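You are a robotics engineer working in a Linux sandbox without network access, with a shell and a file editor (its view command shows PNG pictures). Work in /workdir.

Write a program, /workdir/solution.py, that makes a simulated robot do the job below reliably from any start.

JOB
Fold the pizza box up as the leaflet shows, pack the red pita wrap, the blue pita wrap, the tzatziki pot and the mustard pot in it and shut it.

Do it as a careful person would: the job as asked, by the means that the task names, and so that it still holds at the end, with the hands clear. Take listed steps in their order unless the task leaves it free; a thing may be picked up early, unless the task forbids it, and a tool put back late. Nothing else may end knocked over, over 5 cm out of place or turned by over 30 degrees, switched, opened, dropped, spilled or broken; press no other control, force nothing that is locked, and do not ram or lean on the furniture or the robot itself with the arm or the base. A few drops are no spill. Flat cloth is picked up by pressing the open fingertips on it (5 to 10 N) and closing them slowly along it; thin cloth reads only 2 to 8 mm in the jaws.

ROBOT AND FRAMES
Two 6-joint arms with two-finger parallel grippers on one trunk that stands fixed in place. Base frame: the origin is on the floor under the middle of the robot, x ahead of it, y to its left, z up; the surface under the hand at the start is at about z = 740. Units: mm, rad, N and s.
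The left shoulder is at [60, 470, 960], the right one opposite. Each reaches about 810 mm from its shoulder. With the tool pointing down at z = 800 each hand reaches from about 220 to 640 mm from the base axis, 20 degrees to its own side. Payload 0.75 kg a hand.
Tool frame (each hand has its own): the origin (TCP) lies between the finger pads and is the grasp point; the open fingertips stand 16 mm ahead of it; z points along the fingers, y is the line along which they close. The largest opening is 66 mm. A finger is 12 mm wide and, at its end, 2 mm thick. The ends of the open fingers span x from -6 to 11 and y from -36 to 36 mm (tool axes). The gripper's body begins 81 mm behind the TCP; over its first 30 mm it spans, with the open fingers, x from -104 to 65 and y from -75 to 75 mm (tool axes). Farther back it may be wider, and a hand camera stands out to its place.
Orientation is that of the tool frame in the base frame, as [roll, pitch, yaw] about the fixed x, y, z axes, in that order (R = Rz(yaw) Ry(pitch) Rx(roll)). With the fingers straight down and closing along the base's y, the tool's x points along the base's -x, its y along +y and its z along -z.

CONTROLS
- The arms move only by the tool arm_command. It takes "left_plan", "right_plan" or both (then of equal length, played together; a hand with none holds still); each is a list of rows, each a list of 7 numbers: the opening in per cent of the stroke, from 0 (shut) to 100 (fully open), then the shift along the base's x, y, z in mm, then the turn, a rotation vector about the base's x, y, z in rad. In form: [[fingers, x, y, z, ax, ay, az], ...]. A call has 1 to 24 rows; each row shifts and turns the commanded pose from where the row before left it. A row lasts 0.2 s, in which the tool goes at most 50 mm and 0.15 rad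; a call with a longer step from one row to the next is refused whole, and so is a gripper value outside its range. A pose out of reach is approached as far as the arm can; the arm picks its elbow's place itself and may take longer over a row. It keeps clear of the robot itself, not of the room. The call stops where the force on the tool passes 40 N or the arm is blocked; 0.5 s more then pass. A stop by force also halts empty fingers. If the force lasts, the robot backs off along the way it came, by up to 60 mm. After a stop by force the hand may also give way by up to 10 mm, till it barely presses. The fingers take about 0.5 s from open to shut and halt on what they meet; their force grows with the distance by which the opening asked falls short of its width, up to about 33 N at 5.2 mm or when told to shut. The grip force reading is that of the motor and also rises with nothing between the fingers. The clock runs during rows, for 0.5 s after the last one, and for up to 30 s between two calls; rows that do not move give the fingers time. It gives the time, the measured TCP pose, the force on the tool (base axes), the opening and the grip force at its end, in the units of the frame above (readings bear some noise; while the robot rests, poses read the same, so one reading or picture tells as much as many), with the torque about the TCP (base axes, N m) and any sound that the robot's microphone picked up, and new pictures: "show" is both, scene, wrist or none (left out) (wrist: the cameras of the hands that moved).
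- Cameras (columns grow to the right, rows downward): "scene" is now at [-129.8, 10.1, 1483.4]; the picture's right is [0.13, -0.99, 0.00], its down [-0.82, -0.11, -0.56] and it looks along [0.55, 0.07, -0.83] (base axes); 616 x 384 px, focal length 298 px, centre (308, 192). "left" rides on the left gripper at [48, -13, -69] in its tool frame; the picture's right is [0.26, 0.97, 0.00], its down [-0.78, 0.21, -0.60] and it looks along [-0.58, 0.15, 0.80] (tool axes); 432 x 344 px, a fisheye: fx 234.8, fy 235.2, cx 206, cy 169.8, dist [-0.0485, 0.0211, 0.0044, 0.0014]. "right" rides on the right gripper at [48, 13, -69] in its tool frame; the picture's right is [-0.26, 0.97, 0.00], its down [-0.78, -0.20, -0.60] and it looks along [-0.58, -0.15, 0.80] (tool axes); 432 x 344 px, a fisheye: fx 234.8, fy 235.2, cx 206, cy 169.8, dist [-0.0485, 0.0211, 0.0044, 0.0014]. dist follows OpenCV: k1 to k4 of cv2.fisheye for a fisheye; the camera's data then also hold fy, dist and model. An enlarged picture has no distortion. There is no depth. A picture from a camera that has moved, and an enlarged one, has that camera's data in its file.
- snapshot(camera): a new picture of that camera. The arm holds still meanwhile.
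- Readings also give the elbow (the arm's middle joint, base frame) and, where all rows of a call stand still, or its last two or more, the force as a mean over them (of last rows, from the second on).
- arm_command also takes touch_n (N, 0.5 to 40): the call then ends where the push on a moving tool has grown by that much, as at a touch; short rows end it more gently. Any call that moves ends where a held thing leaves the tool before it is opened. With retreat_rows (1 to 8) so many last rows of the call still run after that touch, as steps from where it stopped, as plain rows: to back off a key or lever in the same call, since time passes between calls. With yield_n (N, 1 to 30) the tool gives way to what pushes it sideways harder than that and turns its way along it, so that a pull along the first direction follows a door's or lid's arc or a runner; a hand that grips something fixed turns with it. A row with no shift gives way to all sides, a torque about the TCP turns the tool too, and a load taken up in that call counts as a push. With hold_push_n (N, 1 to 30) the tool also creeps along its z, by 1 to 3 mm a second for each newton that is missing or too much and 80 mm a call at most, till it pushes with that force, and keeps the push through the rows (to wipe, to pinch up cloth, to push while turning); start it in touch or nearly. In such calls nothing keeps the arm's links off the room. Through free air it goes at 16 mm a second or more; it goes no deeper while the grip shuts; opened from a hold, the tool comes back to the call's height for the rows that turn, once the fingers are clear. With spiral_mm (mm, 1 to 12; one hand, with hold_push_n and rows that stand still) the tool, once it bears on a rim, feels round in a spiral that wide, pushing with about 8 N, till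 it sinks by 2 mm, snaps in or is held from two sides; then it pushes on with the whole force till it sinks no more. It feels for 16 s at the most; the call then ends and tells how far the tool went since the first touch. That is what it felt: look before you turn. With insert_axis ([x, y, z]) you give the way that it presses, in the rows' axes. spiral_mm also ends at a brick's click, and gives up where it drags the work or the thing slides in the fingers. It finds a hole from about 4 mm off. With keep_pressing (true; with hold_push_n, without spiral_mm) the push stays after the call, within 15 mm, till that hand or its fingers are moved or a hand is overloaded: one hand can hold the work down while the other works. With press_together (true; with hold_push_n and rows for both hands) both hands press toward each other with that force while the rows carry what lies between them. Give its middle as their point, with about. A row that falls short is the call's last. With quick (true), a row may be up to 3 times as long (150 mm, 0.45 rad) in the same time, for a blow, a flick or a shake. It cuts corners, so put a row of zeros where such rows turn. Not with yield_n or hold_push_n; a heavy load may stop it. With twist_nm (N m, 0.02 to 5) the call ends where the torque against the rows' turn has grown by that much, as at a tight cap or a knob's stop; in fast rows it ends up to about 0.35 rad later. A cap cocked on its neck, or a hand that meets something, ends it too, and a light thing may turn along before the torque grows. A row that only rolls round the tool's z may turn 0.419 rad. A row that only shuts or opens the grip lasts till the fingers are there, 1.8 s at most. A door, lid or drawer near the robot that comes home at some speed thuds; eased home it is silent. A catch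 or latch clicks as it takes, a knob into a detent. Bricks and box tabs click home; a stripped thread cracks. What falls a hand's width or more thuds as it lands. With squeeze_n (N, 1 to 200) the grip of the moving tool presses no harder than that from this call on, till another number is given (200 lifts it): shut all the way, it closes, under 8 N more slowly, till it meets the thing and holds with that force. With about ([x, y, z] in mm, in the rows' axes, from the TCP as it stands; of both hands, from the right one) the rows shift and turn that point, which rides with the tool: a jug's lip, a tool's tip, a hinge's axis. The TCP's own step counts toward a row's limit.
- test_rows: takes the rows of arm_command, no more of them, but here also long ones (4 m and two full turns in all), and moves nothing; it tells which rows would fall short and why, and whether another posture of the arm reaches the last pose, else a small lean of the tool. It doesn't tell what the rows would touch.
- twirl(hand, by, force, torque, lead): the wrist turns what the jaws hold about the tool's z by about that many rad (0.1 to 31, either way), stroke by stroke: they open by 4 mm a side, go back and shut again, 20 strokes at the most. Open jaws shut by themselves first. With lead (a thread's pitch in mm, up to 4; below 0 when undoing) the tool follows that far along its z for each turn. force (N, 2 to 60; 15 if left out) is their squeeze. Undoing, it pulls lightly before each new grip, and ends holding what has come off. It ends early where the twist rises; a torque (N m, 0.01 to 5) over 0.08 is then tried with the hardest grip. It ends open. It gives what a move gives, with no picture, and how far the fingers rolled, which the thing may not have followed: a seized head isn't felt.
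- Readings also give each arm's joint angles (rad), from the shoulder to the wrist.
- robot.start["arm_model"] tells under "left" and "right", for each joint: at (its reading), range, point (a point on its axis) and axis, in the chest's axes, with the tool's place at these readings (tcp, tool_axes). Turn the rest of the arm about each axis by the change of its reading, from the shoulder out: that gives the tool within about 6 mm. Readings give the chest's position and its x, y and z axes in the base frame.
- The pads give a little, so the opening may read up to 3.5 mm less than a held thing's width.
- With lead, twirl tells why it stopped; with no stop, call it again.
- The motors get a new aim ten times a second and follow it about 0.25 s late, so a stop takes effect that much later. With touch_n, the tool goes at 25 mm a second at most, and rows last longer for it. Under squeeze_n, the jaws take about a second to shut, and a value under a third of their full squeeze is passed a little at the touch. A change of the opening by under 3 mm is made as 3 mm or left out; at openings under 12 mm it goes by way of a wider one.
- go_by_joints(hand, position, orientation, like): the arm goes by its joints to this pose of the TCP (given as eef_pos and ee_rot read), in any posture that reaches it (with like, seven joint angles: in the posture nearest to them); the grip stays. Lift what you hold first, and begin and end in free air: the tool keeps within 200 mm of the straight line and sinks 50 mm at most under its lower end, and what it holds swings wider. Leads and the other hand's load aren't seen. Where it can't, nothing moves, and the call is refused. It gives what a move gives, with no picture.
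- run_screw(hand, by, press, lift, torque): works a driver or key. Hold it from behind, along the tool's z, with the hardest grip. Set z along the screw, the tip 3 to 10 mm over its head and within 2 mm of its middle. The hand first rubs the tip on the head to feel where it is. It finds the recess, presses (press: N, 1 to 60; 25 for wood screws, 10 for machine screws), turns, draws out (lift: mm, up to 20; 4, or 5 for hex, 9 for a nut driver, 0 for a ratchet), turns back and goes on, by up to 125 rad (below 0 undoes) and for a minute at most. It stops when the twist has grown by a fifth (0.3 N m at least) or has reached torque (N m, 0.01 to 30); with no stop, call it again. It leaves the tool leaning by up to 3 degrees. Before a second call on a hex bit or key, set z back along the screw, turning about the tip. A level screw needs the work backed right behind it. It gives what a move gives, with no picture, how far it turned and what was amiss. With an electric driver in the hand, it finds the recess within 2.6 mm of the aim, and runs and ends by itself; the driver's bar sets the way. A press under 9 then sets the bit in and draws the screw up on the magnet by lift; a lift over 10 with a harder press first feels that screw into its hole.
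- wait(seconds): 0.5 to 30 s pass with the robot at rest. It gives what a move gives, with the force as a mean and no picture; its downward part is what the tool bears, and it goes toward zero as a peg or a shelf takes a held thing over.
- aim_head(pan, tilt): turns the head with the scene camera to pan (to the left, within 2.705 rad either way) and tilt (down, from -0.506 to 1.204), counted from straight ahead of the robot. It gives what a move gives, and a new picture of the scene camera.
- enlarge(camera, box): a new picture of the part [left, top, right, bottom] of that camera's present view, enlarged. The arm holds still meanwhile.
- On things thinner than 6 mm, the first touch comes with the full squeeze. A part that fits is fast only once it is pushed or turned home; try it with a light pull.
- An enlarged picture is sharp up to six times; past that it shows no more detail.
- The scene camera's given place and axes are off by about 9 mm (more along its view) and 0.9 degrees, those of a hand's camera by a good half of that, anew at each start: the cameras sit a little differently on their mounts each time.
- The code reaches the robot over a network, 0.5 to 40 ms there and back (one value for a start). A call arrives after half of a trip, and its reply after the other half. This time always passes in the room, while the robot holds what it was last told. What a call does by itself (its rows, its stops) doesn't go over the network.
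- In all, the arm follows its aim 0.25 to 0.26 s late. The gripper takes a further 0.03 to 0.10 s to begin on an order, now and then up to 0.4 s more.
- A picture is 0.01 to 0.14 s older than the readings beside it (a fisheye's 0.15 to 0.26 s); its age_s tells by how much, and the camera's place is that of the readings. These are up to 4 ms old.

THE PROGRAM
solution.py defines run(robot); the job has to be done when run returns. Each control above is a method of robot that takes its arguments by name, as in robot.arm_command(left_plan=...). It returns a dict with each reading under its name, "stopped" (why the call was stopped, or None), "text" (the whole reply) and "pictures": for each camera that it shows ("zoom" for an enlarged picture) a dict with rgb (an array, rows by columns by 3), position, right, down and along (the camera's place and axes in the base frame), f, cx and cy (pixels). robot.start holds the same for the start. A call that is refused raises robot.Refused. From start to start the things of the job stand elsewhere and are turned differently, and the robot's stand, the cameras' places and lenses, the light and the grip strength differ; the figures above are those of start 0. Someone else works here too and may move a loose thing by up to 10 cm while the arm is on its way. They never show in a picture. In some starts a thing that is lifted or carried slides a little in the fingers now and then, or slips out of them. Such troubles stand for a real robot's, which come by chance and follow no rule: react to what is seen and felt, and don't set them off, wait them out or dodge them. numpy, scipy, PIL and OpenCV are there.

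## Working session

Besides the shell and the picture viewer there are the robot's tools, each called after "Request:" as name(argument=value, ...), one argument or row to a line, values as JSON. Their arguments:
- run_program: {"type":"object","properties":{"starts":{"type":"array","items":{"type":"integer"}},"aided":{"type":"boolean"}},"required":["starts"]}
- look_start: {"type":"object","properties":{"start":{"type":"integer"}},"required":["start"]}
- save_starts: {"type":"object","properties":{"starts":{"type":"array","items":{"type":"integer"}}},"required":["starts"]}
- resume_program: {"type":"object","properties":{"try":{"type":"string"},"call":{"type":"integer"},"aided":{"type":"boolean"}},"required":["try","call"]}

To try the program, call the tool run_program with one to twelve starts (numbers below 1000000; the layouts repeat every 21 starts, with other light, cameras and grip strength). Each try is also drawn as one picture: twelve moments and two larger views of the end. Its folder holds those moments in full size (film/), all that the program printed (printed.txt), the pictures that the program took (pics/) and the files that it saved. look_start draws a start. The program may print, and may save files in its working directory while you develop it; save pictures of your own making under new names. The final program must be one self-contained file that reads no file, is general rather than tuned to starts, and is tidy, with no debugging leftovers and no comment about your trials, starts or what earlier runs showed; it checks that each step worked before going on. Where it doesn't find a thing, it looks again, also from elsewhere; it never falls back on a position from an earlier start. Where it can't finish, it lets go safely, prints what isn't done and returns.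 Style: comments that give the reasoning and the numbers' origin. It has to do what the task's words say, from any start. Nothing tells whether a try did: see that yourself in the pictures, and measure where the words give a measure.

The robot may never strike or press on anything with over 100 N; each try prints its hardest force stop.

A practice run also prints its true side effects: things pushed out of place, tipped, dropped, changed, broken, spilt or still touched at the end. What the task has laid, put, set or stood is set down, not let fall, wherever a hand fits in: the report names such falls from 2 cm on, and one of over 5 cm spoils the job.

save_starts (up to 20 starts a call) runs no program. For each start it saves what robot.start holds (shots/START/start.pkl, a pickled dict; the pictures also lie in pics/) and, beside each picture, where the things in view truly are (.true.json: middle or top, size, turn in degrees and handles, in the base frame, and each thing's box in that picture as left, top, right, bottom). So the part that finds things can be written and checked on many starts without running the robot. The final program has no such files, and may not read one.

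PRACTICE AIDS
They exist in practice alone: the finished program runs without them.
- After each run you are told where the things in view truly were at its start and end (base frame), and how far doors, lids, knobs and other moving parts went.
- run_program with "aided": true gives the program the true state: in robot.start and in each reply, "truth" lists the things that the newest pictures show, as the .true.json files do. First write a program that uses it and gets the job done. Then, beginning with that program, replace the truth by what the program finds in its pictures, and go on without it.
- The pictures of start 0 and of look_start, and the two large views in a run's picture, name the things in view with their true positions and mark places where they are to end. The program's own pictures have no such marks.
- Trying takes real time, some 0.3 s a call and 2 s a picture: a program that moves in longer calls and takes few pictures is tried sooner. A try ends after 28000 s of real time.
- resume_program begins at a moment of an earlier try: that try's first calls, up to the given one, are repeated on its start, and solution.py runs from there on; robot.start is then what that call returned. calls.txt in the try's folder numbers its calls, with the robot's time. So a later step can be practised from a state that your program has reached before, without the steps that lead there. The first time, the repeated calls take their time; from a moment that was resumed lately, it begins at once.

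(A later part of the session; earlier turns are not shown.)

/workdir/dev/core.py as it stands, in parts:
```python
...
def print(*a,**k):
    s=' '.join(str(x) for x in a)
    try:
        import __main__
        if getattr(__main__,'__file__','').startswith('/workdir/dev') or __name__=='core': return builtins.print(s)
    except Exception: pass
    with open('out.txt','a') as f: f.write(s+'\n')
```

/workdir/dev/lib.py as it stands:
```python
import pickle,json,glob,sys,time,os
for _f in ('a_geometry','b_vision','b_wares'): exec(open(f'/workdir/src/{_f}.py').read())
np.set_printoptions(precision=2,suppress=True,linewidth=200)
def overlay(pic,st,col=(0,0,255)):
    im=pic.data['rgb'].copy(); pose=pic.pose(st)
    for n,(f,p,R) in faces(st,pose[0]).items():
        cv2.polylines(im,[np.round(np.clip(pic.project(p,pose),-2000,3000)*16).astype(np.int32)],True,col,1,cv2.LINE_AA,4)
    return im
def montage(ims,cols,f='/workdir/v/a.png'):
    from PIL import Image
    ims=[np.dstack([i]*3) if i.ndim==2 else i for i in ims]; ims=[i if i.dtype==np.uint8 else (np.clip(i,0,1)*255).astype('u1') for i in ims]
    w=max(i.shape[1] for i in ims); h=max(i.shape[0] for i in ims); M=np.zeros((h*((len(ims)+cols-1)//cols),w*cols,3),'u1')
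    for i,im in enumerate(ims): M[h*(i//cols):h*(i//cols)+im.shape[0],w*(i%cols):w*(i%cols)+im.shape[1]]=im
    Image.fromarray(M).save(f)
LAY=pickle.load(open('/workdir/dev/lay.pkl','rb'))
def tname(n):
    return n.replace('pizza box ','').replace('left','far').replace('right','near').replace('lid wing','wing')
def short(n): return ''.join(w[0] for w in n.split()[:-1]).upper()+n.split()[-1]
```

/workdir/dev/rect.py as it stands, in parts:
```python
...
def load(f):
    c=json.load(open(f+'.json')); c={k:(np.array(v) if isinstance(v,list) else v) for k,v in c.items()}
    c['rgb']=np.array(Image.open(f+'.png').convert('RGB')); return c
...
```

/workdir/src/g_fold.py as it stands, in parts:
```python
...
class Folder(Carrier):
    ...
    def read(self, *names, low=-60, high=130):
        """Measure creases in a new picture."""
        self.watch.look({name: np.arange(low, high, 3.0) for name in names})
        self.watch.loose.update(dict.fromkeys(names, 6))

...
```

Request:
run_program(
  starts=[4,0,13,18],
  aided=true,
)

```text
start 4: the program ran to its end; ended at 1044 s after 675 calls; force stops 0; side effects: none; picture: runs/061_start4/film.png
truly, at the start (base frame, mm): pizza box middle [421.0, 130.0, 741.0], turned 180.0 degrees; red pita wrap middle [511.0, 491.0, 757.0], turned 43.0 degrees; pizza box inside top [421.0, 128.0, 743.0], turned 180.0 degrees; blue pita wrap middle [507.0, -371.0, 757.0], turned -161.0 degrees; tzatziki pot middle [343.0, 400.0, 756.0], turned -138.0 degrees; mustard pot middle [379.0, -352.0, 756.0], turned -132.0 degrees; pizza box right back ear middle [294.0, 0.0, 741.0], turned to 0.0 degrees (shut 90.0, open 0.0); pizza box back wall middle [420.0, -2.0, 741.0], turned to -0.0 degrees (shut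 90.0, open 0.0); pizza box right lid wing middle [303.0, -130.0, 741.0], turned to 0.0 degrees (shut 90.0, open 0.0); pizza box lid middle [419.0, -128.0, 741.0], turned to 0.0 degrees (shut 90.0, open 0.0); pizza box right side middle [295.0, 130.0, 741.0], turned to 0.0 degrees (shut 90.0, open 0.0); pizza box left back ear middle [546.0, -2.0, 741.0], turned to 0.0 degrees (shut 90.0, open 0.0); pizza box left lid wing middle [536.0, -132.0, 741.0], turned to 0.0 degrees (shut 90.0, open 0.0); pizza box right front ear middle [296.0, 263.0, 741.0], turned to -0.0 degrees (shut 90.0, open 0.0); pizza box lid flap middle [418.0, -249.0, 741.0], turned to 0.0 degrees (shut 90.0, open 0.0); pizza box front wall middle [422.0, 261.0, 741.0], turned to -0.0 degrees (shut 90.0, open 0.0)
truly, at the end (base frame, mm): pizza box middle [420.0, 115.0, 742.0], turned 179.0 degrees; red pita wrap middle [511.0, 491.0, 757.0], turned 43.0 degrees; pizza box inside top [420.0, 113.0, 743.0], turned 179.0 degrees; blue pita wrap middle [504.0, -385.0, 757.0], turned 89.0 degrees; tzatziki pot middle [292.0, 427.0, 756.0], turned -161.0 degrees; mustard pot middle [366.0, -397.0, 756.0], turned -130.0 degrees; pizza box inner wall middle [424.0, 299.0, 754.0], turned to 1.3 degrees (shut 90.0, open 0.0); pizza box wall top middle [423.0, 274.0, 743.0], turned to 23.6 degrees (shut 90.0, open 0.0); pizza box right front ear middle [345.0, 228.0, 770.0], turned to 73.7 degrees (shut 90.0, open 0.0); pizza box lid flap middle [414.0, -264.0, 742.0], turned to 0.2 degrees (shut 90.0, open 0.0); pizza box front wall middle [423.0, 246.0, 742.0], turned to -0.1 degrees (shut 90.0, open 0.0); pizza box left front ear middle [498.0, 222.0, 769.0], turned to 80.6 degrees (shut 90.0, open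 0.0); pizza box right lid wing middle [299.0, -144.0, 742.0], turned to 0.1 degrees (shut 90.0, open 0.0); pizza box right side middle [315.0, 117.0, 766.0], turned to 81.1 degrees (shut 90.0, open 0.0); pizza box lid middle [416.0, -142.0, 741.0], turned to 0.0 degrees (shut 90.0, open 0.0); pizza box left lid wing middle [532.0, -148.0, 742.0], turned to 0.1 degrees (shut 90.0, open 0.0)
truly, parts that move: pizza box right back ear turns from 90 (shut) to 0 (open) degrees: 0 at the start, -63.1 to 149.3 on the way, 87.5 at the end; pizza box back wall turns from 90 (shut) to 0 (open) degrees: -0 at the start, -0 to 2.2 on the way, -0 at the end; pizza box right lid wing turns from 90 (shut) to 0 (open) degrees: 0 at the start, 0 to 0.2 on the way, 0.1 at the end; pizza box lid turns from 90 (shut) to 0 (open) degrees: 0 at the start, -0.4 to 0 on the way, 0 at the end; pizza box right side turns from 90 (shut) to 0 (open) degrees: 0 at the start, -0.1 to 156.1 on the way, 81.1 at the end; pizza box left back ear turns from 90 (shut) to 0 (open) degrees: 0 at the start, -77.7 to 152.1 on the way, 89.4 at the end; pizza box left lid wing turns from 90 (shut) to 0 (open) degrees: 0 at the start, 0 to 0.1 on the way, 0.1 at the end; pizza box right front ear turns from 90 (shut) to 0 (open) degrees: -0 at the start, -63.1 to 126.8 on the way, 73.7 at the end
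make room: the red pita wrap is not under the hand
lift the front wall: the inner wall stands at only 7 degrees
lift the front wall: the inner wall stands at only 5 degrees
lift the front wall: the inner wall stands at only 5 degrees
lift the front wall: the inner wall stands at only 13 degrees
not done: lift the front wall

start 0: the program ran to its end; ended at 1033 s after 696 calls; force stops 0; side effects: pita box front is still touched; pita box inner is still touched; picture: runs/061_start0/film.png
truly, at the start (base frame, mm): pizza box middle [401.0, 93.0, 741.0], turned 143.0 degrees; red pita wrap middle [251.0, 479.0, 757.0], turned -18.0 degrees; pizza box inside top [400.0, 91.0, 743.0], turned 143.0 degrees; blue pita wrap middle [415.0, -390.0, 757.0], turned 120.0 degrees; tzatziki pot middle [436.0, 506.0, 756.0], turned -3.0 degrees; mustard pot middle [263.0, -275.0, 756.0], turned -131.0 degrees; pizza box inner wall middle [514.0, 241.0, 741.0], turned to 0.0 degrees (shut 90.0, open 0.0); pizza box wall top middle [497.0, 219.0, 741.0], turned to 0.0 degrees (shut 90.0, open 0.0); pizza box right front ear middle [381.0, 274.0, 741.0], turned to 0.0 degrees (shut 90.0, open 0.0); pizza box back wall middle [322.0, -12.0, 741.0], turned to -0.0 degrees (shut 90.0, open 0.0); pizza box front wall middle [481.0, 197.0, 741.0], turned to -0.0 degrees (shut 90.0, open 0.0); pizza box left back ear middle [423.0, -88.0, 741.0], turned to 0.0 degrees (shut 90.0, open 0.0); pizza box lid middle [246.0, -113.0, 741.0], turned to -0.0 degrees (shut 90.0, open 0.0); pizza box left lid wing middle [337.0, -186.0, 741.0], turned to 0.0 degrees (shut 90.0, open 0.0); pizza box left side middle [502.0, 16.0, 741.0], turned to 0.0 degrees (shut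 90.0, open 0.0); pizza box right back ear middle [222.0, 64.0, 741.0], turned to 0.0 degrees (shut 90.0, open 0.0)
truly, at the end (base frame, mm): pizza box middle [322.0, 391.0, 882.0], turned -179.0 degrees; red pita wrap middle [251.0, 479.0, 757.0], turned -18.0 degrees; pizza box inside top [322.0, 389.0, 882.0], turned -179.0 degrees; blue pita wrap middle [415.0, -390.0, 757.0], turned 120.0 degrees; tzatziki pot middle [440.0, 553.0, 756.0], turned -16.0 degrees; mustard pot middle [286.0, -392.0, 756.0], turned 84.0 degrees; pizza box front wall middle [321.0, 478.0, 949.0], turned to 87.7 degrees (shut 90.0, open 0.0); pizza box inner wall middle [321.0, 462.0, 948.0], turned to 88.0 degrees (shut 90.0, open 0.0); pizza box wall top middle [321.0, 465.0, 972.0], turned to 68.9 degrees (shut 90.0, open 0.0); pizza box right front ear middle [248.0, 473.0, 948.0], turned to 89.5 degrees (shut 90.0, open 0.0); pizza box right side middle [221.0, 379.0, 904.0], turned to 90.1 degrees (shut 90.0, open 0.0); pizza box left side middle [424.0, 382.0, 904.0], turned to 90.1 degrees (shut 90.0, open 0.0); pizza box left back ear middle [398.0, 288.0, 860.0], turned to 88.9 degrees (shut 90.0, open 0.0); pizza box right back ear middle [250.0, 284.0, 859.0], turned to 85.8 degrees (shut 90.0, open 0.0); pizza box back wall middle [324.0, 272.0, 827.0], turned to 3.1 degrees (shut 90.0, open 0.0); pizza box lid middle [326.0, 153.0, 786.0], turned to 3.4 degrees (shut 90.0, open 0.0)
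truly, parts that move: pizza box inner wall turns from 90 (shut) to 0 (open) degrees: 0 at the start, -1.2 to 108.7 on the way, 88 at the end; pizza box wall top turns from 90 (shut) to 0 (open) degrees: 0 at the start, -0.1 to 97.5 on the way, 68.9 at the end; pizza box right front ear turns from 90 (shut) to 0 (open) degrees: 0 at the start, -73.4 to 132.6 on the way, 89.5 at the end; pizza box back wall turns from 90 (shut) to 0 (open) degrees: -0 at the start, -0 to 6.5 on the way, 3.1 at the end; pizza box front wall turns from 90 (shut) to 0 (open) degrees: -0 at the start, -0.4 to 89.9 on the way, 87.7 at the end; pizza box left back ear turns from 90 (shut) to 0 (open) degrees: 0 at the start, -78.9 to 151.9 on the way, 88.9 at the end; pizza box lid turns from 90 (shut) to 0 (open) degrees: -0 at the start, -0.5 to 3.4 on the way, 3.4 at the end; pizza box left lid wing turns from 90 (shut) to 0 (open) degrees: 0 at the start, 0 to 0.3 on the way, 0.2 at the end
lift the near side: the box does not slide into place
lift the near side: the box does not slide into place
lift the far side: the box does not slide into place
lift the far side: the box does not slide into place
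roll the front wall over: the box is not to be seen as expected
roll the front wall over: the right hand cannot pass that high
roll the front wall over: the right hand cannot pass that high
roll the front wall over: the right hand cannot pass that high
not done: roll the front wall over

start 13: the program ran to its end; ended at 800 s after 475 calls; force stops 0; side effects: pita box front is still touched; pita box roll is still touched; pita box inner is still touched; picture: runs/061_start13/film.png
truly, at the start (base frame, mm): pizza box middle [449.0, 230.0, 741.0], turned 162.0 degrees; red pita wrap middle [610.0, 482.0, 757.0], turned 23.0 degrees; pizza box inside top [449.0, 228.0, 743.0], turned 162.0 degrees; blue pita wrap middle [562.0, -295.0, 757.0], turned -140.0 degrees; tzatziki pot middle [309.0, 533.0, 756.0], turned 174.0 degrees; mustard pot middle [367.0, -238.0, 756.0], turned 73.0 degrees; pizza box lid middle [371.0, -15.0, 741.0], turned to 0.0 degrees (shut 90.0, open 0.0); pizza box lid flap middle [334.0, -131.0, 741.0], turned to 0.0 degrees (shut 90.0, open 0.0); pizza box right lid wing middle [259.0, 17.0, 741.0], turned to 0.0 degrees (shut 90.0, open 0.0); pizza box left lid wing middle [481.0, -54.0, 741.0], turned to 0.0 degrees (shut 90.0, open 0.0); pizza box back wall middle [409.0, 105.0, 741.0], turned to -0.0 degrees (shut 90.0, open 0.0); pizza box right back ear middle [289.0, 144.0, 741.0], turned to 0.0 degrees (shut 90.0, open 0.0); pizza box right front ear middle [370.0, 394.0, 741.0], turned to -0.0 degrees (shut 90.0, open 0.0); pizza box front wall middle [489.0, 355.0, 741.0], turned to -0.0 degrees (shut 90.0, open 0.0); pizza box wall top middle [498.0, 381.0, 741.0], turned to 0.0 degrees (shut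 90.0, open 0.0); pizza box left back ear middle [529.0, 67.0, 741.0], turned to 0.0 degrees (shut 90.0, open 0.0)
truly, at the end (base frame, mm): pizza box middle [327.0, 375.0, 889.0], turned -179.0 degrees; red pita wrap middle [610.0, 482.0, 757.0], turned 23.0 degrees; pizza box inside top [327.0, 373.0, 889.0], turned -179.0 degrees; blue pita wrap middle [575.0, -375.0, 757.0], turned -90.0 degrees; tzatziki pot middle [309.0, 533.0, 756.0], turned 174.0 degrees; mustard pot middle [375.0, -388.0, 756.0], turned 63.0 degrees; pizza box front wall middle [326.0, 484.0, 955.0], turned to 33.1 degrees (shut 90.0, open 0.0); pizza box inner wall middle [326.0, 473.0, 981.0], turned to 97.9 degrees (shut 90.0, open 0.0); pizza box wall top middle [326.0, 497.0, 980.0], turned to 28.7 degrees (shut 90.0, open 0.0); pizza box left front ear middle [399.0, 461.0, 956.0], turned to 85.5 degrees (shut 90.0, open 0.0); pizza box right front ear middle [254.0, 459.0, 956.0], turned to 85.4 degrees (shut 90.0, open 0.0); pizza box left side middle [429.0, 366.0, 911.0], turned to 89.9 degrees (shut 90.0, open 0.0); pizza box right side middle [226.0, 363.0, 911.0], turned to 89.9 degrees (shut 90.0, open 0.0); pizza box left back ear middle [403.0, 273.0, 867.0], turned to 91.1 degrees (shut 90.0, open 0.0); pizza box right back ear middle [255.0, 269.0, 866.0], turned to 87.3 degrees (shut 90.0, open 0.0); pizza box back wall middle [329.0, 256.0, 833.0], turned to 2.6 degrees (shut 90.0, open 0.0)
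truly, parts that move: pizza box lid turns from 90 (shut) to 0 (open) degrees: 0 at the start, -0.5 to 0 on the way, -0.1 at the end; pizza box lid flap turns from 90 (shut) to 0 (open) degrees: 0 at the start, 0 to 0.2 on the way, 0.2 at the end; pizza box right lid wing turns from 90 (shut) to 0 (open) degrees: 0 at the start, 0 to 0.3 on the way, 0.3 at the end; pizza box left lid wing turns from 90 (shut) to 0 (open) degrees: 0 at the start, 0 to 0.2 on the way, 0.2 at the end; pizza box back wall turns from 90 (shut) to 0 (open) degrees: -0 at the start, -0 to 10 on the way, 2.6 at the end; pizza box right back ear turns from 90 (shut) to 0 (open) degrees: 0 at the start, -72.8 to 149.1 on the way, 87.3 at the end; pizza box right front ear turns from 90 (shut) to 0 (open) degrees: -0 at the start, -72.8 to 128.1 on the way, 85.4 at the end; pizza box front wall turns from 90 (shut) to 0 (open) degrees: -0 at the start, -1.2 to 88.3 on the way, 33.1 at the end
roll the front wall over: the box is not to be seen as expected
roll the front wall over: the right hand cannot pass that high
roll the front wall over: the right hand cannot pass that high
roll the front wall over: the right hand cannot pass that high
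not done: roll the front wall over

start 18: the program ran to its end; ended at 1085 s after 716 calls; force stops 3, the hardest at 40 N; side effects: none; picture: runs/061_start18/film.png
truly, at the start (base frame, mm): pizza box middle [397.0, 43.0, 741.0], turned 161.0 degrees; red pita wrap middle [612.0, 403.0, 757.0], turned 76.0 degrees; pizza box inside top [397.0, 42.0, 743.0], turned 161.0 degrees; blue pita wrap middle [503.0, -300.0, 757.0], turned 105.0 degrees; tzatziki pot middle [462.0, 444.0, 756.0], turned -73.0 degrees; mustard pot middle [439.0, -423.0, 756.0], turned -36.0 degrees; pizza box back wall middle [354.0, -80.0, 741.0], turned to -0.0 degrees (shut 90.0, open 0.0); pizza box lid middle [312.0, -199.0, 741.0], turned to 0.0 degrees (shut 90.0, open 0.0); pizza box right back ear middle [235.0, -38.0, 741.0], turned to 0.0 degrees (shut 90.0, open 0.0); pizza box right lid wing middle [201.0, -164.0, 741.0], turned to 0.0 degrees (shut 90.0, open 0.0); pizza box left back ear middle [473.0, -122.0, 741.0], turned to 0.0 degrees (shut 90.0, open 0.0); pizza box left lid wing middle [421.0, -241.0, 741.0], turned to 0.0 degrees (shut 90.0, open 0.0); pizza box right front ear middle [323.0, 210.0, 741.0], turned to -0.0 degrees (shut 90.0, open 0.0); pizza box wall top middle [450.0, 194.0, 741.0], turned to 0.0 degrees (shut 90.0, open 0.0); pizza box front wall middle [441.0, 167.0, 741.0], turned to -0.0 degrees (shut 90.0, open 0.0); pizza box inner wall middle [459.0, 219.0, 741.0], turned to 0.0 degrees (shut 90.0, open 0.0)
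truly, at the end (base frame, mm): pizza box middle [409.0, 122.0, 742.0], turned 180.0 degrees; red pita wrap middle [612.0, 403.0, 757.0], turned 76.0 degrees; pizza box inside top [409.0, 120.0, 743.0], turned 180.0 degrees; blue pita wrap middle [558.0, -419.0, 757.0], turned -46.0 degrees; tzatziki pot middle [531.0, 483.0, 756.0], turned -85.0 degrees; mustard pot middle [439.0, -423.0, 756.0], turned -36.0 degrees; pizza box inner wall middle [410.0, 306.0, 754.0], turned to 5.6 degrees (shut 90.0, open 0.0); pizza box wall top middle [410.0, 281.0, 743.0], turned to 19.8 degrees (shut 90.0, open 0.0); pizza box right front ear middle [333.0, 232.0, 770.0], turned to 76.7 degrees (shut 90.0, open 0.0); pizza box front wall middle [410.0, 253.0, 742.0], turned to -0.0 degrees (shut 90.0, open 0.0); pizza box lid flap middle [407.0, -257.0, 742.0], turned to 0.3 degrees (shut 90.0, open 0.0); pizza box left front ear middle [487.0, 229.0, 771.0], turned to 80.9 degrees (shut 90.0, open 0.0); pizza box right side middle [304.0, 122.0, 766.0], turned to 81.5 degrees (shut 90.0, open 0.0); pizza box right lid wing middle [291.0, -138.0, 742.0], turned to 0.2 degrees (shut 90.0, open 0.0); pizza box lid middle [408.0, -135.0, 741.0], turned to 0.0 degrees (shut 90.0, open 0.0); pizza box left side middle [515.0, 121.0, 766.0], turned to 79.6 degrees (shut 90.0, open 0.0)
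truly, parts that move: pizza box back wall turns from 90 (shut) to 0 (open) degrees: -0 at the start, -0 to 0.4 on the way, -0 at the end; pizza box lid turns from 90 (shut) to 0 (open) degrees: 0 at the start, -0.5 to 0 on the way, 0 at the end; pizza box right back ear turns from 90 (shut) to 0 (open) degrees: 0 at the start, -72.2 to 148.2 on the way, 86.3 at the end; pizza box right lid wing turns from 90 (shut) to 0 (open) degrees: 0 at the start, 0 to 0.3 on the way, 0.2 at the end; pizza box left back ear turns from 90 (shut) to 0 (open) degrees: 0 at the start, -78.9 to 146.8 on the way, 85.5 at the end; pizza box left lid wing turns from 90 (shut) to 0 (open) degrees: 0 at the start, 0 to 0.4 on the way, 0.3 at the end; pizza box right front ear turns from 90 (shut) to 0 (open) degrees: -0 at the start, -72.2 to 132.3 on the way, 76.7 at the end; pizza box wall top turns from 90 (shut) to 0 (open) degrees: 0 at the start, -0.1 to 40.1 on the way, 19.8 at the end
lift the near side: stopped in row 6 (right hand): the force on the tool passed its limit at 40 N (the readings are from after the stop); the commanded pose is now the measured one
lift the near side: stopped in row 4 (right hand): the force on the tool passed its limit at 40 N (the readings are from after the stop); the commanded pose is now the measured one
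lift the near side: stopped in row 3 (right hand): the force on the tool passed its limit at 40 N (the readings are from after the stop); the commanded pose is now the measured one
lift the front wall: the inner wall stands at only 11 degrees
lift the front wall: the inner wall stands at only 11 degrees
lift the front wall: the inner wall stands at only 11 degrees
lift the front wall: the inner wall stands at only 10 degrees
not done: lift the front wall
```

```bash
cd /workdir; cut -c1-230 runs/061_start0/out.txt | grep -v "^#[0-9]* [0-9]*s  look \[" | head -90
```

```text
#2 4s == look the blank over
#92 118s survey [1.  1.  1.  1.  1.  1.  1.  0.9 0.9 0.9 1.  0.9 0.9 0.9 0.9 0.8 0.9 0.9 1.  1.  1.  1.  1.  1.  1.  1.  1.  0.9 0.8 1. ] [ 0.4  0.   0.  -0.2 -3.  -0. ] [ 0.8  0.  -0.3 -3.6 -0.1  0. ]
#92 118s == make room
#94 118s  find red pita wrap [259.6 481.   72.2] 1.0 err [8.6 2. ] 0 z=757.0 tilt=0
#95 118s  find blue pita wrap [ 418.4 -393.   209.1] 1.0 err [ 3.4 -3. ] -1 z=757.0 tilt=0
#96 118s  find tzatziki pot [444.2 504.1  14.1] 1.0 err [ 8.2 -1.9] 0 z=756.0 tilt=0
#97 118s  find mustard pot [ 267.7 -279.7  -18.4] 0.8 err [ 4.7 -4.7] 0 z=756.0 tilt=0
#97 118s aside tzatziki pot [444.2 504.1  14.1] [450. 550.   0.]
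#100 127s  wrist tzatziki pot left (0, 0) 235.8 [1.4 0.3 7.1] 1.0 err [ 9.5 -1.7] 0 z=756.0 tilt=0
#105 136s  grip 49.8 [0.2 0.2 2.1]
#106 137s  grip 49.8 [0.5 1.2 1.2]
#109 141s  grip 49.8 [0.8 0.5 0.1]
#113 150s aside mustard pot [ 267.7 -279.7  -18.4] [ 290. -395.    0.]
#116 153s  wrist mustard pot right (0, 0) 230.6 [-0.7  1.7 31.9] 1.0 err [ 4.1 -3. ] 0 z=756.0 tilt=0
#121 166s  grip 50.5 [2.1 1.8 2.3]
#123 174s  grip 50.5 [-2.4 -0.9  1.2]
#126 178s  grip 50.5 [-0.4  0.7  0. ]
#130 186s == lift the near side
#134 188s  find red pita wrap [259.7 481.1  72.2] 1.0 err [8.7 2.1] 0 z=757.0 tilt=0
#135 188s  find blue pita wrap [ 418.5 -393.   209.2] 1.0 err [ 3.5 -3. ] -1 z=757.0 tilt=0
#136 188s  find tzatziki pot [447.6 550.7   7. ] 1.0 err [ 7.6 -2.3] 0 z=756.0 tilt=0
#137 188s  find mustard pot [ 288.6 -394.8   13.4] 1.0 err [ 2.6 -2.8] 0 z=756.0 tilt=0
#144 205s drag lag [-2.   0.  -2.3] [ 4.   0.4 -4.5]
#150 211s  find red pita wrap [259.6 481.   72.1] 1.0 err [8.6 2. ] 0 z=757.0 tilt=0
#151 211s  find blue pita wrap [ 418.4 -392.9  209.1] 1.0 err [ 3.4 -2.9] -1 z=757.0 tilt=0
#152 211s  find tzatziki pot [447.7 550.9   5.1] 1.0 err [ 7.7 -2.1] 0 z=756.0 tilt=0
#153 211s  find mustard pot [ 288.4 -394.5   15. ] 1.0 err [ 2.4 -2.5] 0 z=756.0 tilt=0
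#157 217s landed ('right', array([1.2, 0. , 2.7]))
#159 221s drag lag [-3.  -4.1 -2.2] [ 8.2 -5.3 -4.3]
#165 227s  find red pita wrap [259.7 481.3  72.2] 1.0 err [8.7 2.3] 0 z=757.0 tilt=0
#166 227s  find blue pita wrap [ 418.4 -393.   209. ] 1.0 err [ 3.4 -3. ] -1 z=757.0 tilt=0
#167 227s  find tzatziki pot [447.6 550.8   7. ] 1.0 err [ 7.6 -2.2] 0 z=756.0 tilt=0
#168 227s  find mustard pot [ 288.5 -394.5   17.7] 1.0 err [ 2.5 -2.5] 0 z=756.0 tilt=0
#174 237s drag lag [-6.  -5.3 -2.3] [ 7.2 -4.5 -4.2]
#180 242s  find red pita wrap [259.7 481.2  72.2] 1.0 err [8.7 2.2] 0 z=757.0 tilt=0
#181 242s  find blue pita wrap [ 418.4 -393.   209. ] 1.0 err [ 3.4 -3. ] -1 z=757.0 tilt=0
#182 242s  find tzatziki pot [447.6 550.8   7. ] 1.0 err [ 7.6 -2.2] 0 z=756.0 tilt=0
#183 242s  find mustard pot [ 288.3 -394.4   13. ] 1.0 err [ 2.3 -2.4] 0 z=756.0 tilt=0
#189 252s drag lag [-6.  -5.5 -1.9] [ 2.8 -2.7 -4.3]
#192 257s SETBACK lift the near side the box does not slide into place
#193 258s == lift the near side
#197 259s  find red pita wrap [259.8 481.3  72.3] 1.0 err [8.8 2.3] 0 z=757.0 tilt=0
#198 259s  find blue pita wrap [ 418.4 -393.   209. ] 1.0 err [ 3.4 -3. ] -1 z=757.0 tilt=0
#199 259s  find tzatziki pot [447.6 550.8  -0.5] 1.0 err [ 7.6 -2.2] 0 z=756.0 tilt=0
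#200 259s  find mustard pot [ 289.1 -394.9   10.4] 1.0 err [ 3.1 -2.9] 0 z=756.0 tilt=0
#204 266s landed ('left', array([ 2.2, -1.8,  0.3]))
#206 269s drag lag [-8.  -4.7 -2.2] [ 0.4 -3.7 -4.2]
#212 275s  find red pita wrap [259.6 481.   72.1] 1.0 err [8.6 2. ] 0 z=757.0 tilt=0
#213 275s  find blue pita wrap [ 418.4 -393.   209. ] 1.0 err [ 3.4 -3. ] -1 z=757.0 tilt=0
#214 275s  find tzatziki pot [447.7 550.8   7.1] 1.0 err [ 7.7 -2.2] 0 z=756.0 tilt=0
#215 275s  find mustard pot [ 288.8 -394.7   -3.4] 1.0 err [ 2.8 -2.7] 0 z=756.0 tilt=0
#221 285s drag lag [-6.3 -3.  -2.4] [ 0.2 -2.1 -4.4]
#227 291s  find red pita wrap [259.7 480.9  72.1] 1.0 err [8.7 1.9] 0 z=757.0 tilt=0
#228 291s  find blue pita wrap [ 418.4 -393.   209. ] 1.0 err [ 3.4 -3. ] -1 z=757.0 tilt=0
#229 291s  find tzatziki pot [447.7 550.8  -0.3] 1.0 err [ 7.7 -2.2] 0 z=756.0 tilt=0
#230 291s  find mustard pot [ 288.7 -394.5   11.6] 1.0 err [ 2.7 -2.5] 0 z=756.0 tilt=0
#234 297s landed ('right', array([3.2, 2.2, 2.5]))
#236 300s drag lag [-6.3 -3.3 -2.1] [-1.1 -3.9 -4.5]
#242 306s  find red pita wrap [259.7 481.1  72.2] 1.0 err [8.7 2.1] 0 z=757.0 tilt=0
#243 306s  find blue pita wrap [ 418.4 -393.   209. ] 1.0 err [ 3.4 -3. ] -1 z=757.0 tilt=0
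#244 306s  find tzatziki pot [447.5 550.7  -0.9] 1.0 err [ 7.5 -2.3] 0 z=756.0 tilt=0
#245 306s  find mustard pot [ 288.3 -394.5   23.9] 1.0 err [ 2.3 -2.5] 0 z=756.0 tilt=0
#249 313s landed ('left', array([ 2.8, -1.2,  2.1]))
#251 316s drag lag [-5.1 -3.7 -2.2] [-1.  -1.5 -4.4]
#254 321s SETBACK lift the near side the box does not slide into place
#255 322s == lift the near side
#270 344s pry near side wrist=[ 0.6 -0.3 -0.1] q=1.0 zo=-0.0 zi=2.7 out=8.1 4.8/-0.1 -3.5/-0.2 -3.5/-0.2 | seat d=14 g=59.4 0.0/0.0 [22: g=40.3 d=9]
#273 351s  look! [421.7 145.6  -1.9] q=0.86 [ 7.7 -3.4  0.1] Nside=-2/0
#295 391s pry near side wrist=[-0.9  1.2 -0.2] q=1.0 zo=-0.0 zi=2.6 out=8.8 6.9/-0.2 2.1/-0.3 -2.2/-0.2 | seat d=13 g=58.7 -0.3/-0.1 [22: g=55.8 d=12] | seat d=10 g=50.5 [38: g=46.5 d=8]
#298 397s  look! [433.  138.6  -4.6] q=0.82 [ 8.  -3.4 -0.6] Nside=24/26
#298 397s == lift the far side
#302 398s  find red pita wrap [259.6 481.   72.4] 1.0 err [8.6 2. ] 0 z=757.0 tilt=0
#303 398s  find blue pita wrap [ 418.5 -393.   209.1] 1.0 err [ 3.5 -3. ] -1 z=757.0 tilt=0
#304 398s  find tzatziki pot [447.5 550.7   5.3] 1.0 err [ 7.5 -2.3] 0 z=756.0 tilt=0
#305 398s  find mustard pot [ 289.1 -394.9   11.7] 1.0 err [ 3.1 -2.9] 0 z=756.0 tilt=0
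#309 405s landed ('left', array([3.8, 0.2, 2.4])) ('right', array([2. , 0.5, 2.3]))
#311 408s drag lag [-7.8 -1.9 -2.2] [-2.8  3.7 -4.3]
#317 414s  find red pita wrap [259.8 481.2  72.3] 1.0 err [8.8 2.2] 0 z=757.0 tilt=0
#318 414s  find blue pita wrap [ 418.5 -393.   209. ] 1.0 err [ 3.5 -3. ] -1 z=757.0 tilt=0
#319 414s  find tzatziki pot [447.6 550.8  -0.3] 1.0 err [ 7.6 -2.2] 0 z=756.0 tilt=0
#320 414s  find mustard pot [ 288.5 -394.5   11.6] 1.0 err [ 2.5 -2.5] 0 z=756.0 tilt=0
#326 424s drag lag [-4.6 -2.2 -2.1] [-3.8  2.8 -4.3]
#332 430s  find red pita wrap [259.6 481.1  72.2] 1.0 err [8.6 2.1] 0 z=757.0 tilt=0
#333 430s  find blue pita wrap [ 418.4 -393.   209.1] 1.0 err [ 3.4 -3. ] -1 z=757.0 tilt=0
#334 430s  find tzatziki pot [447.7 550.8   6.8] 1.0 err [ 7.7 -2.2] 0 z=756.0 tilt=0
#335 430s  find mustard pot [ 289.  -395.    11.6] 1.0 err [ 3. -3.] 0 z=756.0 tilt=0
#341 440s drag lag [-4.3 -2.  -2.2] [-0.7  3.1 -4.2]
#347 445s  find red pita wrap [259.7 481.2  72.3] 1.0 err [8.7 2.2] 0 z=757.0 tilt=0
#348 445s  find blue pita wrap [ 418.4 -393.   209.1] 1.0 err [ 3.4 -3. ] -1 z=757.0 tilt=0
#349 445s  find tzatziki pot [447.6 550.8   6.6] 1.0 err [ 7.6 -2.2] 0 z=756.0 tilt=0
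```

```bash
cd /workdir && cat > dev/o.sh <<'E'
#!/bin/bash
# o.sh run start [grep pattern] [from] [to]
f=/workdir/runs/$(printf %03d $1)_start$2/out.txt
awk -v a=${4:-0} -v b=${5:-99999} '{n=substr($1,2)+0; if(n>=a && n<=b) print}' $f | grep -E -e "${3:-.}" | sed -E 's/ [0-9]+s / /; s/ +/ /g; s/\[ /[/g; s/ \]/]/g; s/\.( |\])/\1/g; s/ pita wrap| pot//g; s/array//g' | cut -c1-210
E
chmod +x dev/o.sh; dev/o.sh 61 0 "look |drag" 130 256 | tr '\n' ';'; echo; echo; for s in 0 4 13 18; do echo "-- $s"; dev/o.sh 61 $s "pry|look!|stroke|ear |STOP|front |rolled|pinch" | cut -c1-190 | head -$((s==13?30:0)); done
```

```text
#131 look [408.8 88.7 -37.2] q=0.99 [7.8 -3.3 -0.2];#139 look [408.7 88.6 -37.2] q=0.99 [7.7 -3.4 -0.2];#144 drag lag [-2 0 -2.3] [4 0.4 -4.5];#147 look [429 147.5 -11] q=0.88 [7 -3.5 -0];#155 look [428.8 147.4 -11.2] q=0.89 [6.8 -3.6 -0.2];#159 drag lag [-3 -4.1 -2.2] [8.2 -5.3 -4.3];#162 look [428.5 151.4 -5.9] q=0.83 [7.5 -3.6 0.1];#170 look [428.4 151.3 -6] q=0.87 [7.4 -3.7 -0];#174 drag lag [-6 -5.3 -2.3] [7.2 -4.5 -4.2];#177 look [427.4 148.9 -5.2] q=0.86 [7.4 -3.1 -0.2];#185 look [427.2 148.9 -5.3] q=0.91 [7.2 -3.1 -0.3];#189 drag lag [-6 -5.5 -1.9] [2.8 -2.7 -4.3];#192 look [426.4 150 -3.7] q=0.85 [7.4 -3 -0.7];#194 look [426.5 150 -3.7] q=0.84 [7.5 -3 -0.7];#202 look [426.3 150 -3.8] q=0.91 [7.3 -3 -0.8];#206 drag lag [-8 -4.7 -2.2] [0.4 -3.7 -4.2];#209 look [425.5 149.2 -3.3] q=0.84 [7.5 -3.8 -0.3];#217 look [425.2 149.2 -3.5] q=0.89 [7.2 -3.8 -0.5];#221 drag lag [-6.3 -3 -2.4] [0.2 -2.1 -4.4];#224 look [422.8 148.1 -2.8] q=0.86 [6.8 -2.9 0.2];#232 look [422.6 148 -3] q=0.91 [6.6 -3 0];#236 drag lag [-6.3 -3.3 -2.1] [-1.1 -3.9 -4.5];#239 look [420.3 147.4 -2.1] q=0.84 [7.3 -3.6 -0.1];#247 look [420.2 147.4 -2.2] q=0.89 [7.2 -3.6 -0.2];#251 drag lag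 [-5.1 -3.7 -2.2] [-1 -1.5 -4.4];#254 look [419.2 146.7 -1.9] q=0.84 [7.2 -3.3 0.1];#256 look [419.4 146.8 -1.9] q=0.84 [7.4 -3.2 0.1];

-- 0
-- 4
-- 13
#131 == lift the near side
#183 pry near side wrist=[-0.1 -2.8 0.1] q=1.0 zo=-0.6 zi=2.1 out=8.4 6.2/-0.0 -3.0/-0.1 -3.0/-0.1 | seat d=14 g=58.9 0.1/0.0 [22: g=55.0 d=11] | seat d=11 g=52.6 [38: g=49.1 d=11]
#186 look! [424.8 145.9 -3.4] q=0.93 [1.8 -1.1 -0.4] Nside=27/28
#239 pry far side wrist=[1.6 -1.3 0.4] q=1.0 zo=-0.0 zi=2.6 out=6.5 0.1/0.0 -2.4/0.2 -2.4/0.2 | seat d=12 g=58.1 -0.2/-0.3 [22: g=55.8 d=14] | seat d=13 g=49.5 [38: g=45.6 d=13]
#242 look! [411.3 144.9 -1.7] q=0.91 [1.3 -1.1 -0.7] Fside=26/27
#242 == fold the near side
#257 stroke near side short=-0.7 F=20 Nside=158
#262 look! [415.1 139.5 -4.1] q=0.88 [1.1 -1.5 -1.1] Nside=99/94
#295 stroke far side short=-3.8 F=30 Fside=159
#300 look! [404.7 143.4 1.6] q=0.93 [0.7 -1.6 -0.4] Fside=93/96
#300 == fold the near front ear
#307 ear near front ear lag=[0.3 -2.7 1.4] NFear=126
#313 look! [404.7 143 1.6] q=0.97 [0.7 -2 -0.4] NFear=75/75
#313 == fold the far front ear
#320 ear far front ear lag=[0.6 -1 0.3] FFear=133
#326 look! [405.4 142.7 1.4] q=0.90 [0.4 -1.3 -0.6] FFear=77/79
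#326 == fold the near back ear
#340 ear near back ear lag=[0.1 -0.5 1.5] NBear=149
#347 look! [405 142 1.4] q=0.93 [1 -1 -0.6] NBear=87
#361 ear far back ear lag=[-3.7 -0.8 -0.8] FBear=154
#368 look! [409 139.2 0.4] q=0.90 [1 -0.8 -0.6] FBear=90
#368 == lift the front wall
#391 pry inner wall wrist=[-0.2 -2.3 0.1] q=1.0 zo=0.8 zi=2.7 out=7.2 7.1/-0.5 -1.2/-0.3 -1.2/-0.3 | seat d=15 g=60.1 -0.5/0.0 [22: g=55.8 d=12] | seat d=10 g=54.2 [38: g=51.9 d=10]
#394 look! [409.9 137.3 0.4] q=0.86 [0.9 -0.7 -0.6] Iwall=-4/2
#416 pry inner wall wrist=[0.5 -1.8 0] q=0.8 zo=0.4 zi=3.2 out=7.8 6.4/0.1 4.4/0.2 -3.1/0.1 | seat d=14 g=58.5 -0.2/-0.6 [22: g=54.6 d=12] | seat d=10 g=50.3 [38: g=49.1 d=10]
#419 look! [410.9 134 0.3] q=0.91 [0.9 -1 -0.7] Wtop=-4/16 Iwall=32/6
#419 == raise the front wall
#445 front grip 2.0 Iwall=13
#448 front raised 2.0 [2.2 -4.6 2.5] Fwall=84
#453 look! [407.4 133.1 0.8] q=0.83 [-0.6 -0.9 -0.2] Fwall=51/47 Wtop=1/13
-- 18
```

```bash
cd /workdir && for s in 0 13; do dev/o.sh 61 $s "front grip|raised|rolled|pinch|look" 0 | tail -12 | head -9; done; dev/o.sh 61 18 "STOP|drag|landed|survey" 0 260 | cut -c1-100,170-; for s in 0 4 18; do dev/o.sh 61 $s "pry" | sed 's/wrist=//' | cut -c1-200 | head -5; done; dev/o.sh 61 4 "wrist red|under"
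```

```text
#626 look [408.3 130 0.6] q=0.86 [6.3 -3 -0.4] Wtop=3/15 Iwall=21/7
#634 look [408 130.1 0.5] q=0.90 [6 -2.9 -0.5] Wtop=4/15
#641 look [411 139.6 0.7] q=0.86 [6 -3.4 -0.3] Wtop=4/15 Iwall=20/7
#643 look [410.9 139.4 0.7] q=0.85 [5.9 -3.6 -0.3] Wtop=5/15
#647 look [409.8 138.3 0.6] q=0.86 [5.8 -3.7 -0.4] Wtop=5/15
#666 front grip 2.0 Iwall=14
#669 front raised 1.7 [2.9 -4.6 5.2] Fwall=88
#674 look! [405.4 136.5 1.6] q=0.84 [4.4 -3.5 -0.4] Fwall=53/50 Wtop=2/12
#681 rolled [-0.8 -1 -1.8] NFear=90 Iwall=47 Wtop=98 Nside=90 Fwall=88 NBear=86 Fside=90 FBear=90 FFear=90
#396 look [410.1 137.3 0.4] q=0.89 [1.1 -0.7 -0.6]
#419 look! [410.9 134 0.3] q=0.91 [0.9 -1 -0.7] Wtop=-4/16 Iwall=32/6
#420 look [411 134.1 0.3] q=0.93 [1 -0.9 -0.7] Wtop=-8/16 Iwall=37/6
#422 look [411 134.1 0.2] q=0.89 [1 -0.9 -0.8] Wtop=-11/16
#426 look [410.9 134.1 0.2] q=0.86 [0.9 -0.9 -0.8] Wtop=-12/16
#445 front grip 2.0 Iwall=13
#448 front raised 2.0 [2.2 -4.6 2.5] Fwall=84
#453 look! [407.4 133.1 0.8] q=0.83 [-0.6 -0.9 -0.2] Fwall=51/47 Wtop=1/13
#460 rolled [-0.1 2.3 -2.4] NFear=90 Iwall=47 Wtop=97 Fwall=88 Nside=90 FFear=90 NBear=88 Fside=90 FBear=91
#95 survey [1 1 1 1 1 1 1 0.9 0.9 1 1 1 1 1 1 0.9 0.9 1 0.9 0.9 0.9 1 1 1 0.9 1 1 0.9 0.9 0.9] [-0.9
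#145 STOP stopped in row 6 (right hand): the force on the tool passed its limit at 40 N (the reading
#161 STOP stopped in row 4 (right hand): the force on the tool passed its limit at 40 N (the reading
#177 STOP stopped in row 3 (right hand): the force on the tool passed its limit at 40 N (the reading
#191 landed ('right', ([3 , 2 , 2.7]))
#193 drag lag [-2.9 1 -2.5] [-2.8 4.4 -3.9]
#208 drag lag [-4.1 -1.6 -2.4] [1 1.8 -3.7]
#248 drag lag [-7.2 -2.2 -2.5] [-0.2 2.8 -3.6]
#270 pry near side [0.6 -0.3 -0.1] q=1.0 zo=-0.0 zi=2.7 out=8.1 4.8/-0.1 -3.5/-0.2 -3.5/-0.2 | seat d=14 g=59.4 0.0/0.0 [22: g=40.3 d=9]
#295 pry near side [-0.9 1.2 -0.2] q=1.0 zo=-0.0 zi=2.6 out=8.8 6.9/-0.2 2.1/-0.3 -2.2/-0.2 | seat d=13 g=58.7 -0.3/-0.1 [22: g=55.8 d=12] | seat d=10 g=50.5 [38: g=46.5 d=8]
#450 pry far side [-0.5 -0.2 0.2] q=1.0 zo=-0.5 zi=2.2 out=5.6 -0.4/-0.2 -1.7/0.1 -1.7/0.1 | seat d=9 g=55.4 0.5/0.5 0.4/0.4 0.4/0.4 0.5/0.5 [22: g=49.8 d=9] | seat d=12 g=51.5 [38: g=45.5 d=13]
#593 pry inner wall [-2 -0.5 -0] q=1.0 zo=-0.0 zi=2.3 out=8.8 4.9/-0.1 -0.6/-0.5 -0.6/-0.5 | seat d=13 g=61.1 0.0/-0.1 [22: g=54.1 d=8] | seat d=9 g=52.1 [38: g=50.2 d=9]
#622 pry inner wall [0.3 -0.5 0.1] q=1.0 zo=-0.2 zi=2.4 out=10.0 8.3/-0.1 -0.5/0.0 -1.6/-0.1 | seat d=12 g=58.1 0.2/0.2 0.2/0.2 0.2/0.2 0.3/0.3 [22: g=52.1 d=8] | seat d=8 g=51.2 [38: g=49.2 d=8]
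#193 pry near side [0.2 1.4 -0.1] q=1.0 zo=-2.0 zi=0.7 out=8.5 7.3/-0.0 7.1/-0.0 -4.1/0.3 | seat d=13 g=57.3 -0.3/-0.4 [22: g=55.4 d=13] | seat d=16 g=56.0 [38: g=50.6 d=15]
#214 pry far side [1 0.6 0.4] q=1.0 zo=-3.2 zi=-0.3 out=4.4 -0.8/0.0 -0.8/0.0 -0.8/0.0 | seat d=6 g=48.5 -0.3/-0.3 [22: g=47.0 d=9]
#240 pry far side [1 1.1 0.4] q=1.0 zo=-3.4 zi=-0.4 out=4.7 0.1/0.4 -0.3/0.2 -3.7/0.3 | seat d=13 g=57.4 -0.1/-0.2 [22: g=53.4 d=14] | seat d=14 g=50.2 [38: g=45.8 d=15]
#422 pry inner wall [0.2 -1.8 -0] q=1.0 zo=-2.4 zi=0.2 out=9.0 8.4/-0.0 8.2/0.1 -3.5/0.7 | seat d=16 g=61.0 -0.3/-0.2 [22: g=57.3 d=15] | seat d=12 g=54.6 [38: g=51.8 d=11]
#446 pry inner wall [-1.7 -1.8 0] q=1.0 zo=-2.4 zi=0.5 out=10.1 7.0/0.2 -1.6/0.3 -1.6/0.3 | seat d=12 g=58.7 -0.1/-0.4 [22: g=51.8 d=7] | seat d=9 g=51.4 [38: g=49.9 d=10]
#232 pry near side [-0.1 -0.8 0.2] q=1.0 zo=-0.0 zi=2.8 out=7.6 3.5/0.2 -3.8/0.4 -3.8/0.4 | seat d=14 g=57.8 -0.1/-0.2 [22: g=54.0 d=12] | seat d=13 g=52.1 [38: g=48.3 d=12]
#304 pry far side [-0.9 1.4 0.4] q=1.0 zo=-0.2 zi=2.6 out=6.4 0.3/0.2 -1.0/0.3 -1.0/0.3 | seat d=8 g=52.9 0.1/-0.1 [22: g=51.3 d=11] | seat d=13 g=51.0 [38: g=45.6 d=14]
#455 pry inner wall [-0.9 -0.7 0.2] q=1.0 zo=0.2 zi=3.0 out=6.9 6.2/0.2 -3.2/0.2 -3.2/0.2 | seat d=16 g=60.2 -0.2/-0.3 [22: g=55.6 d=13] | seat d=13 g=56.4 [38: g=54.0 d=13]
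#479 pry inner wall [-1.7 -0.3 0.3] q=0.9 zo=0.5 zi=2.9 out=7.8 7.6/-0.3 -1.9/-0.2 -1.9/-0.2 | seat d=15 g=61.6 -0.4/-0.0 [22: g=55.6 d=12] | seat d=9 g=49.7 [38: g=48.3 d=10]
#495 pry inner wall [-1.4 0 0.3] q=0.9 zo=0.5 zi=3.1 out=7.8 -3.2/-0.1 -3.2/-0.1 -3.2/-0.1 | seat d=15 g=58.3 -0.3/-0.3 [22: g=45.4 d=6]
#100 wrist red left (0, 0) 236.0 [-0.4 -1.6 -5.4] 0.5 err [-3.8 1.6] 1 z=757.0 tilt=0
#100 SETBACK make room the red is not under the hand
```

```bash
cd /workdir && python3 - <<'E'
exec(open('/workdir/dev/lib.py').read())
ims=[]
for s in (0,13):
    L=pickle.load(open(f'/workdir/runs/061_start{s}/log.pkl','rb'))
    Z=[(i,e) for i,e in enumerate(L) if e['name']=='enlarge']
    print([i+1 for i,e in Z[-8:]])
    ims+=[Z[k][1]['r']['pictures']['zoom']['rgb'][:,60:520] for k in (-6,-5,-4)]
montage(ims,3)
E
```

```text
[666, 669, 674, 681, 685, 691, 692, 693]
[445, 448, 453, 460, 464, 470, 471, 472]
```

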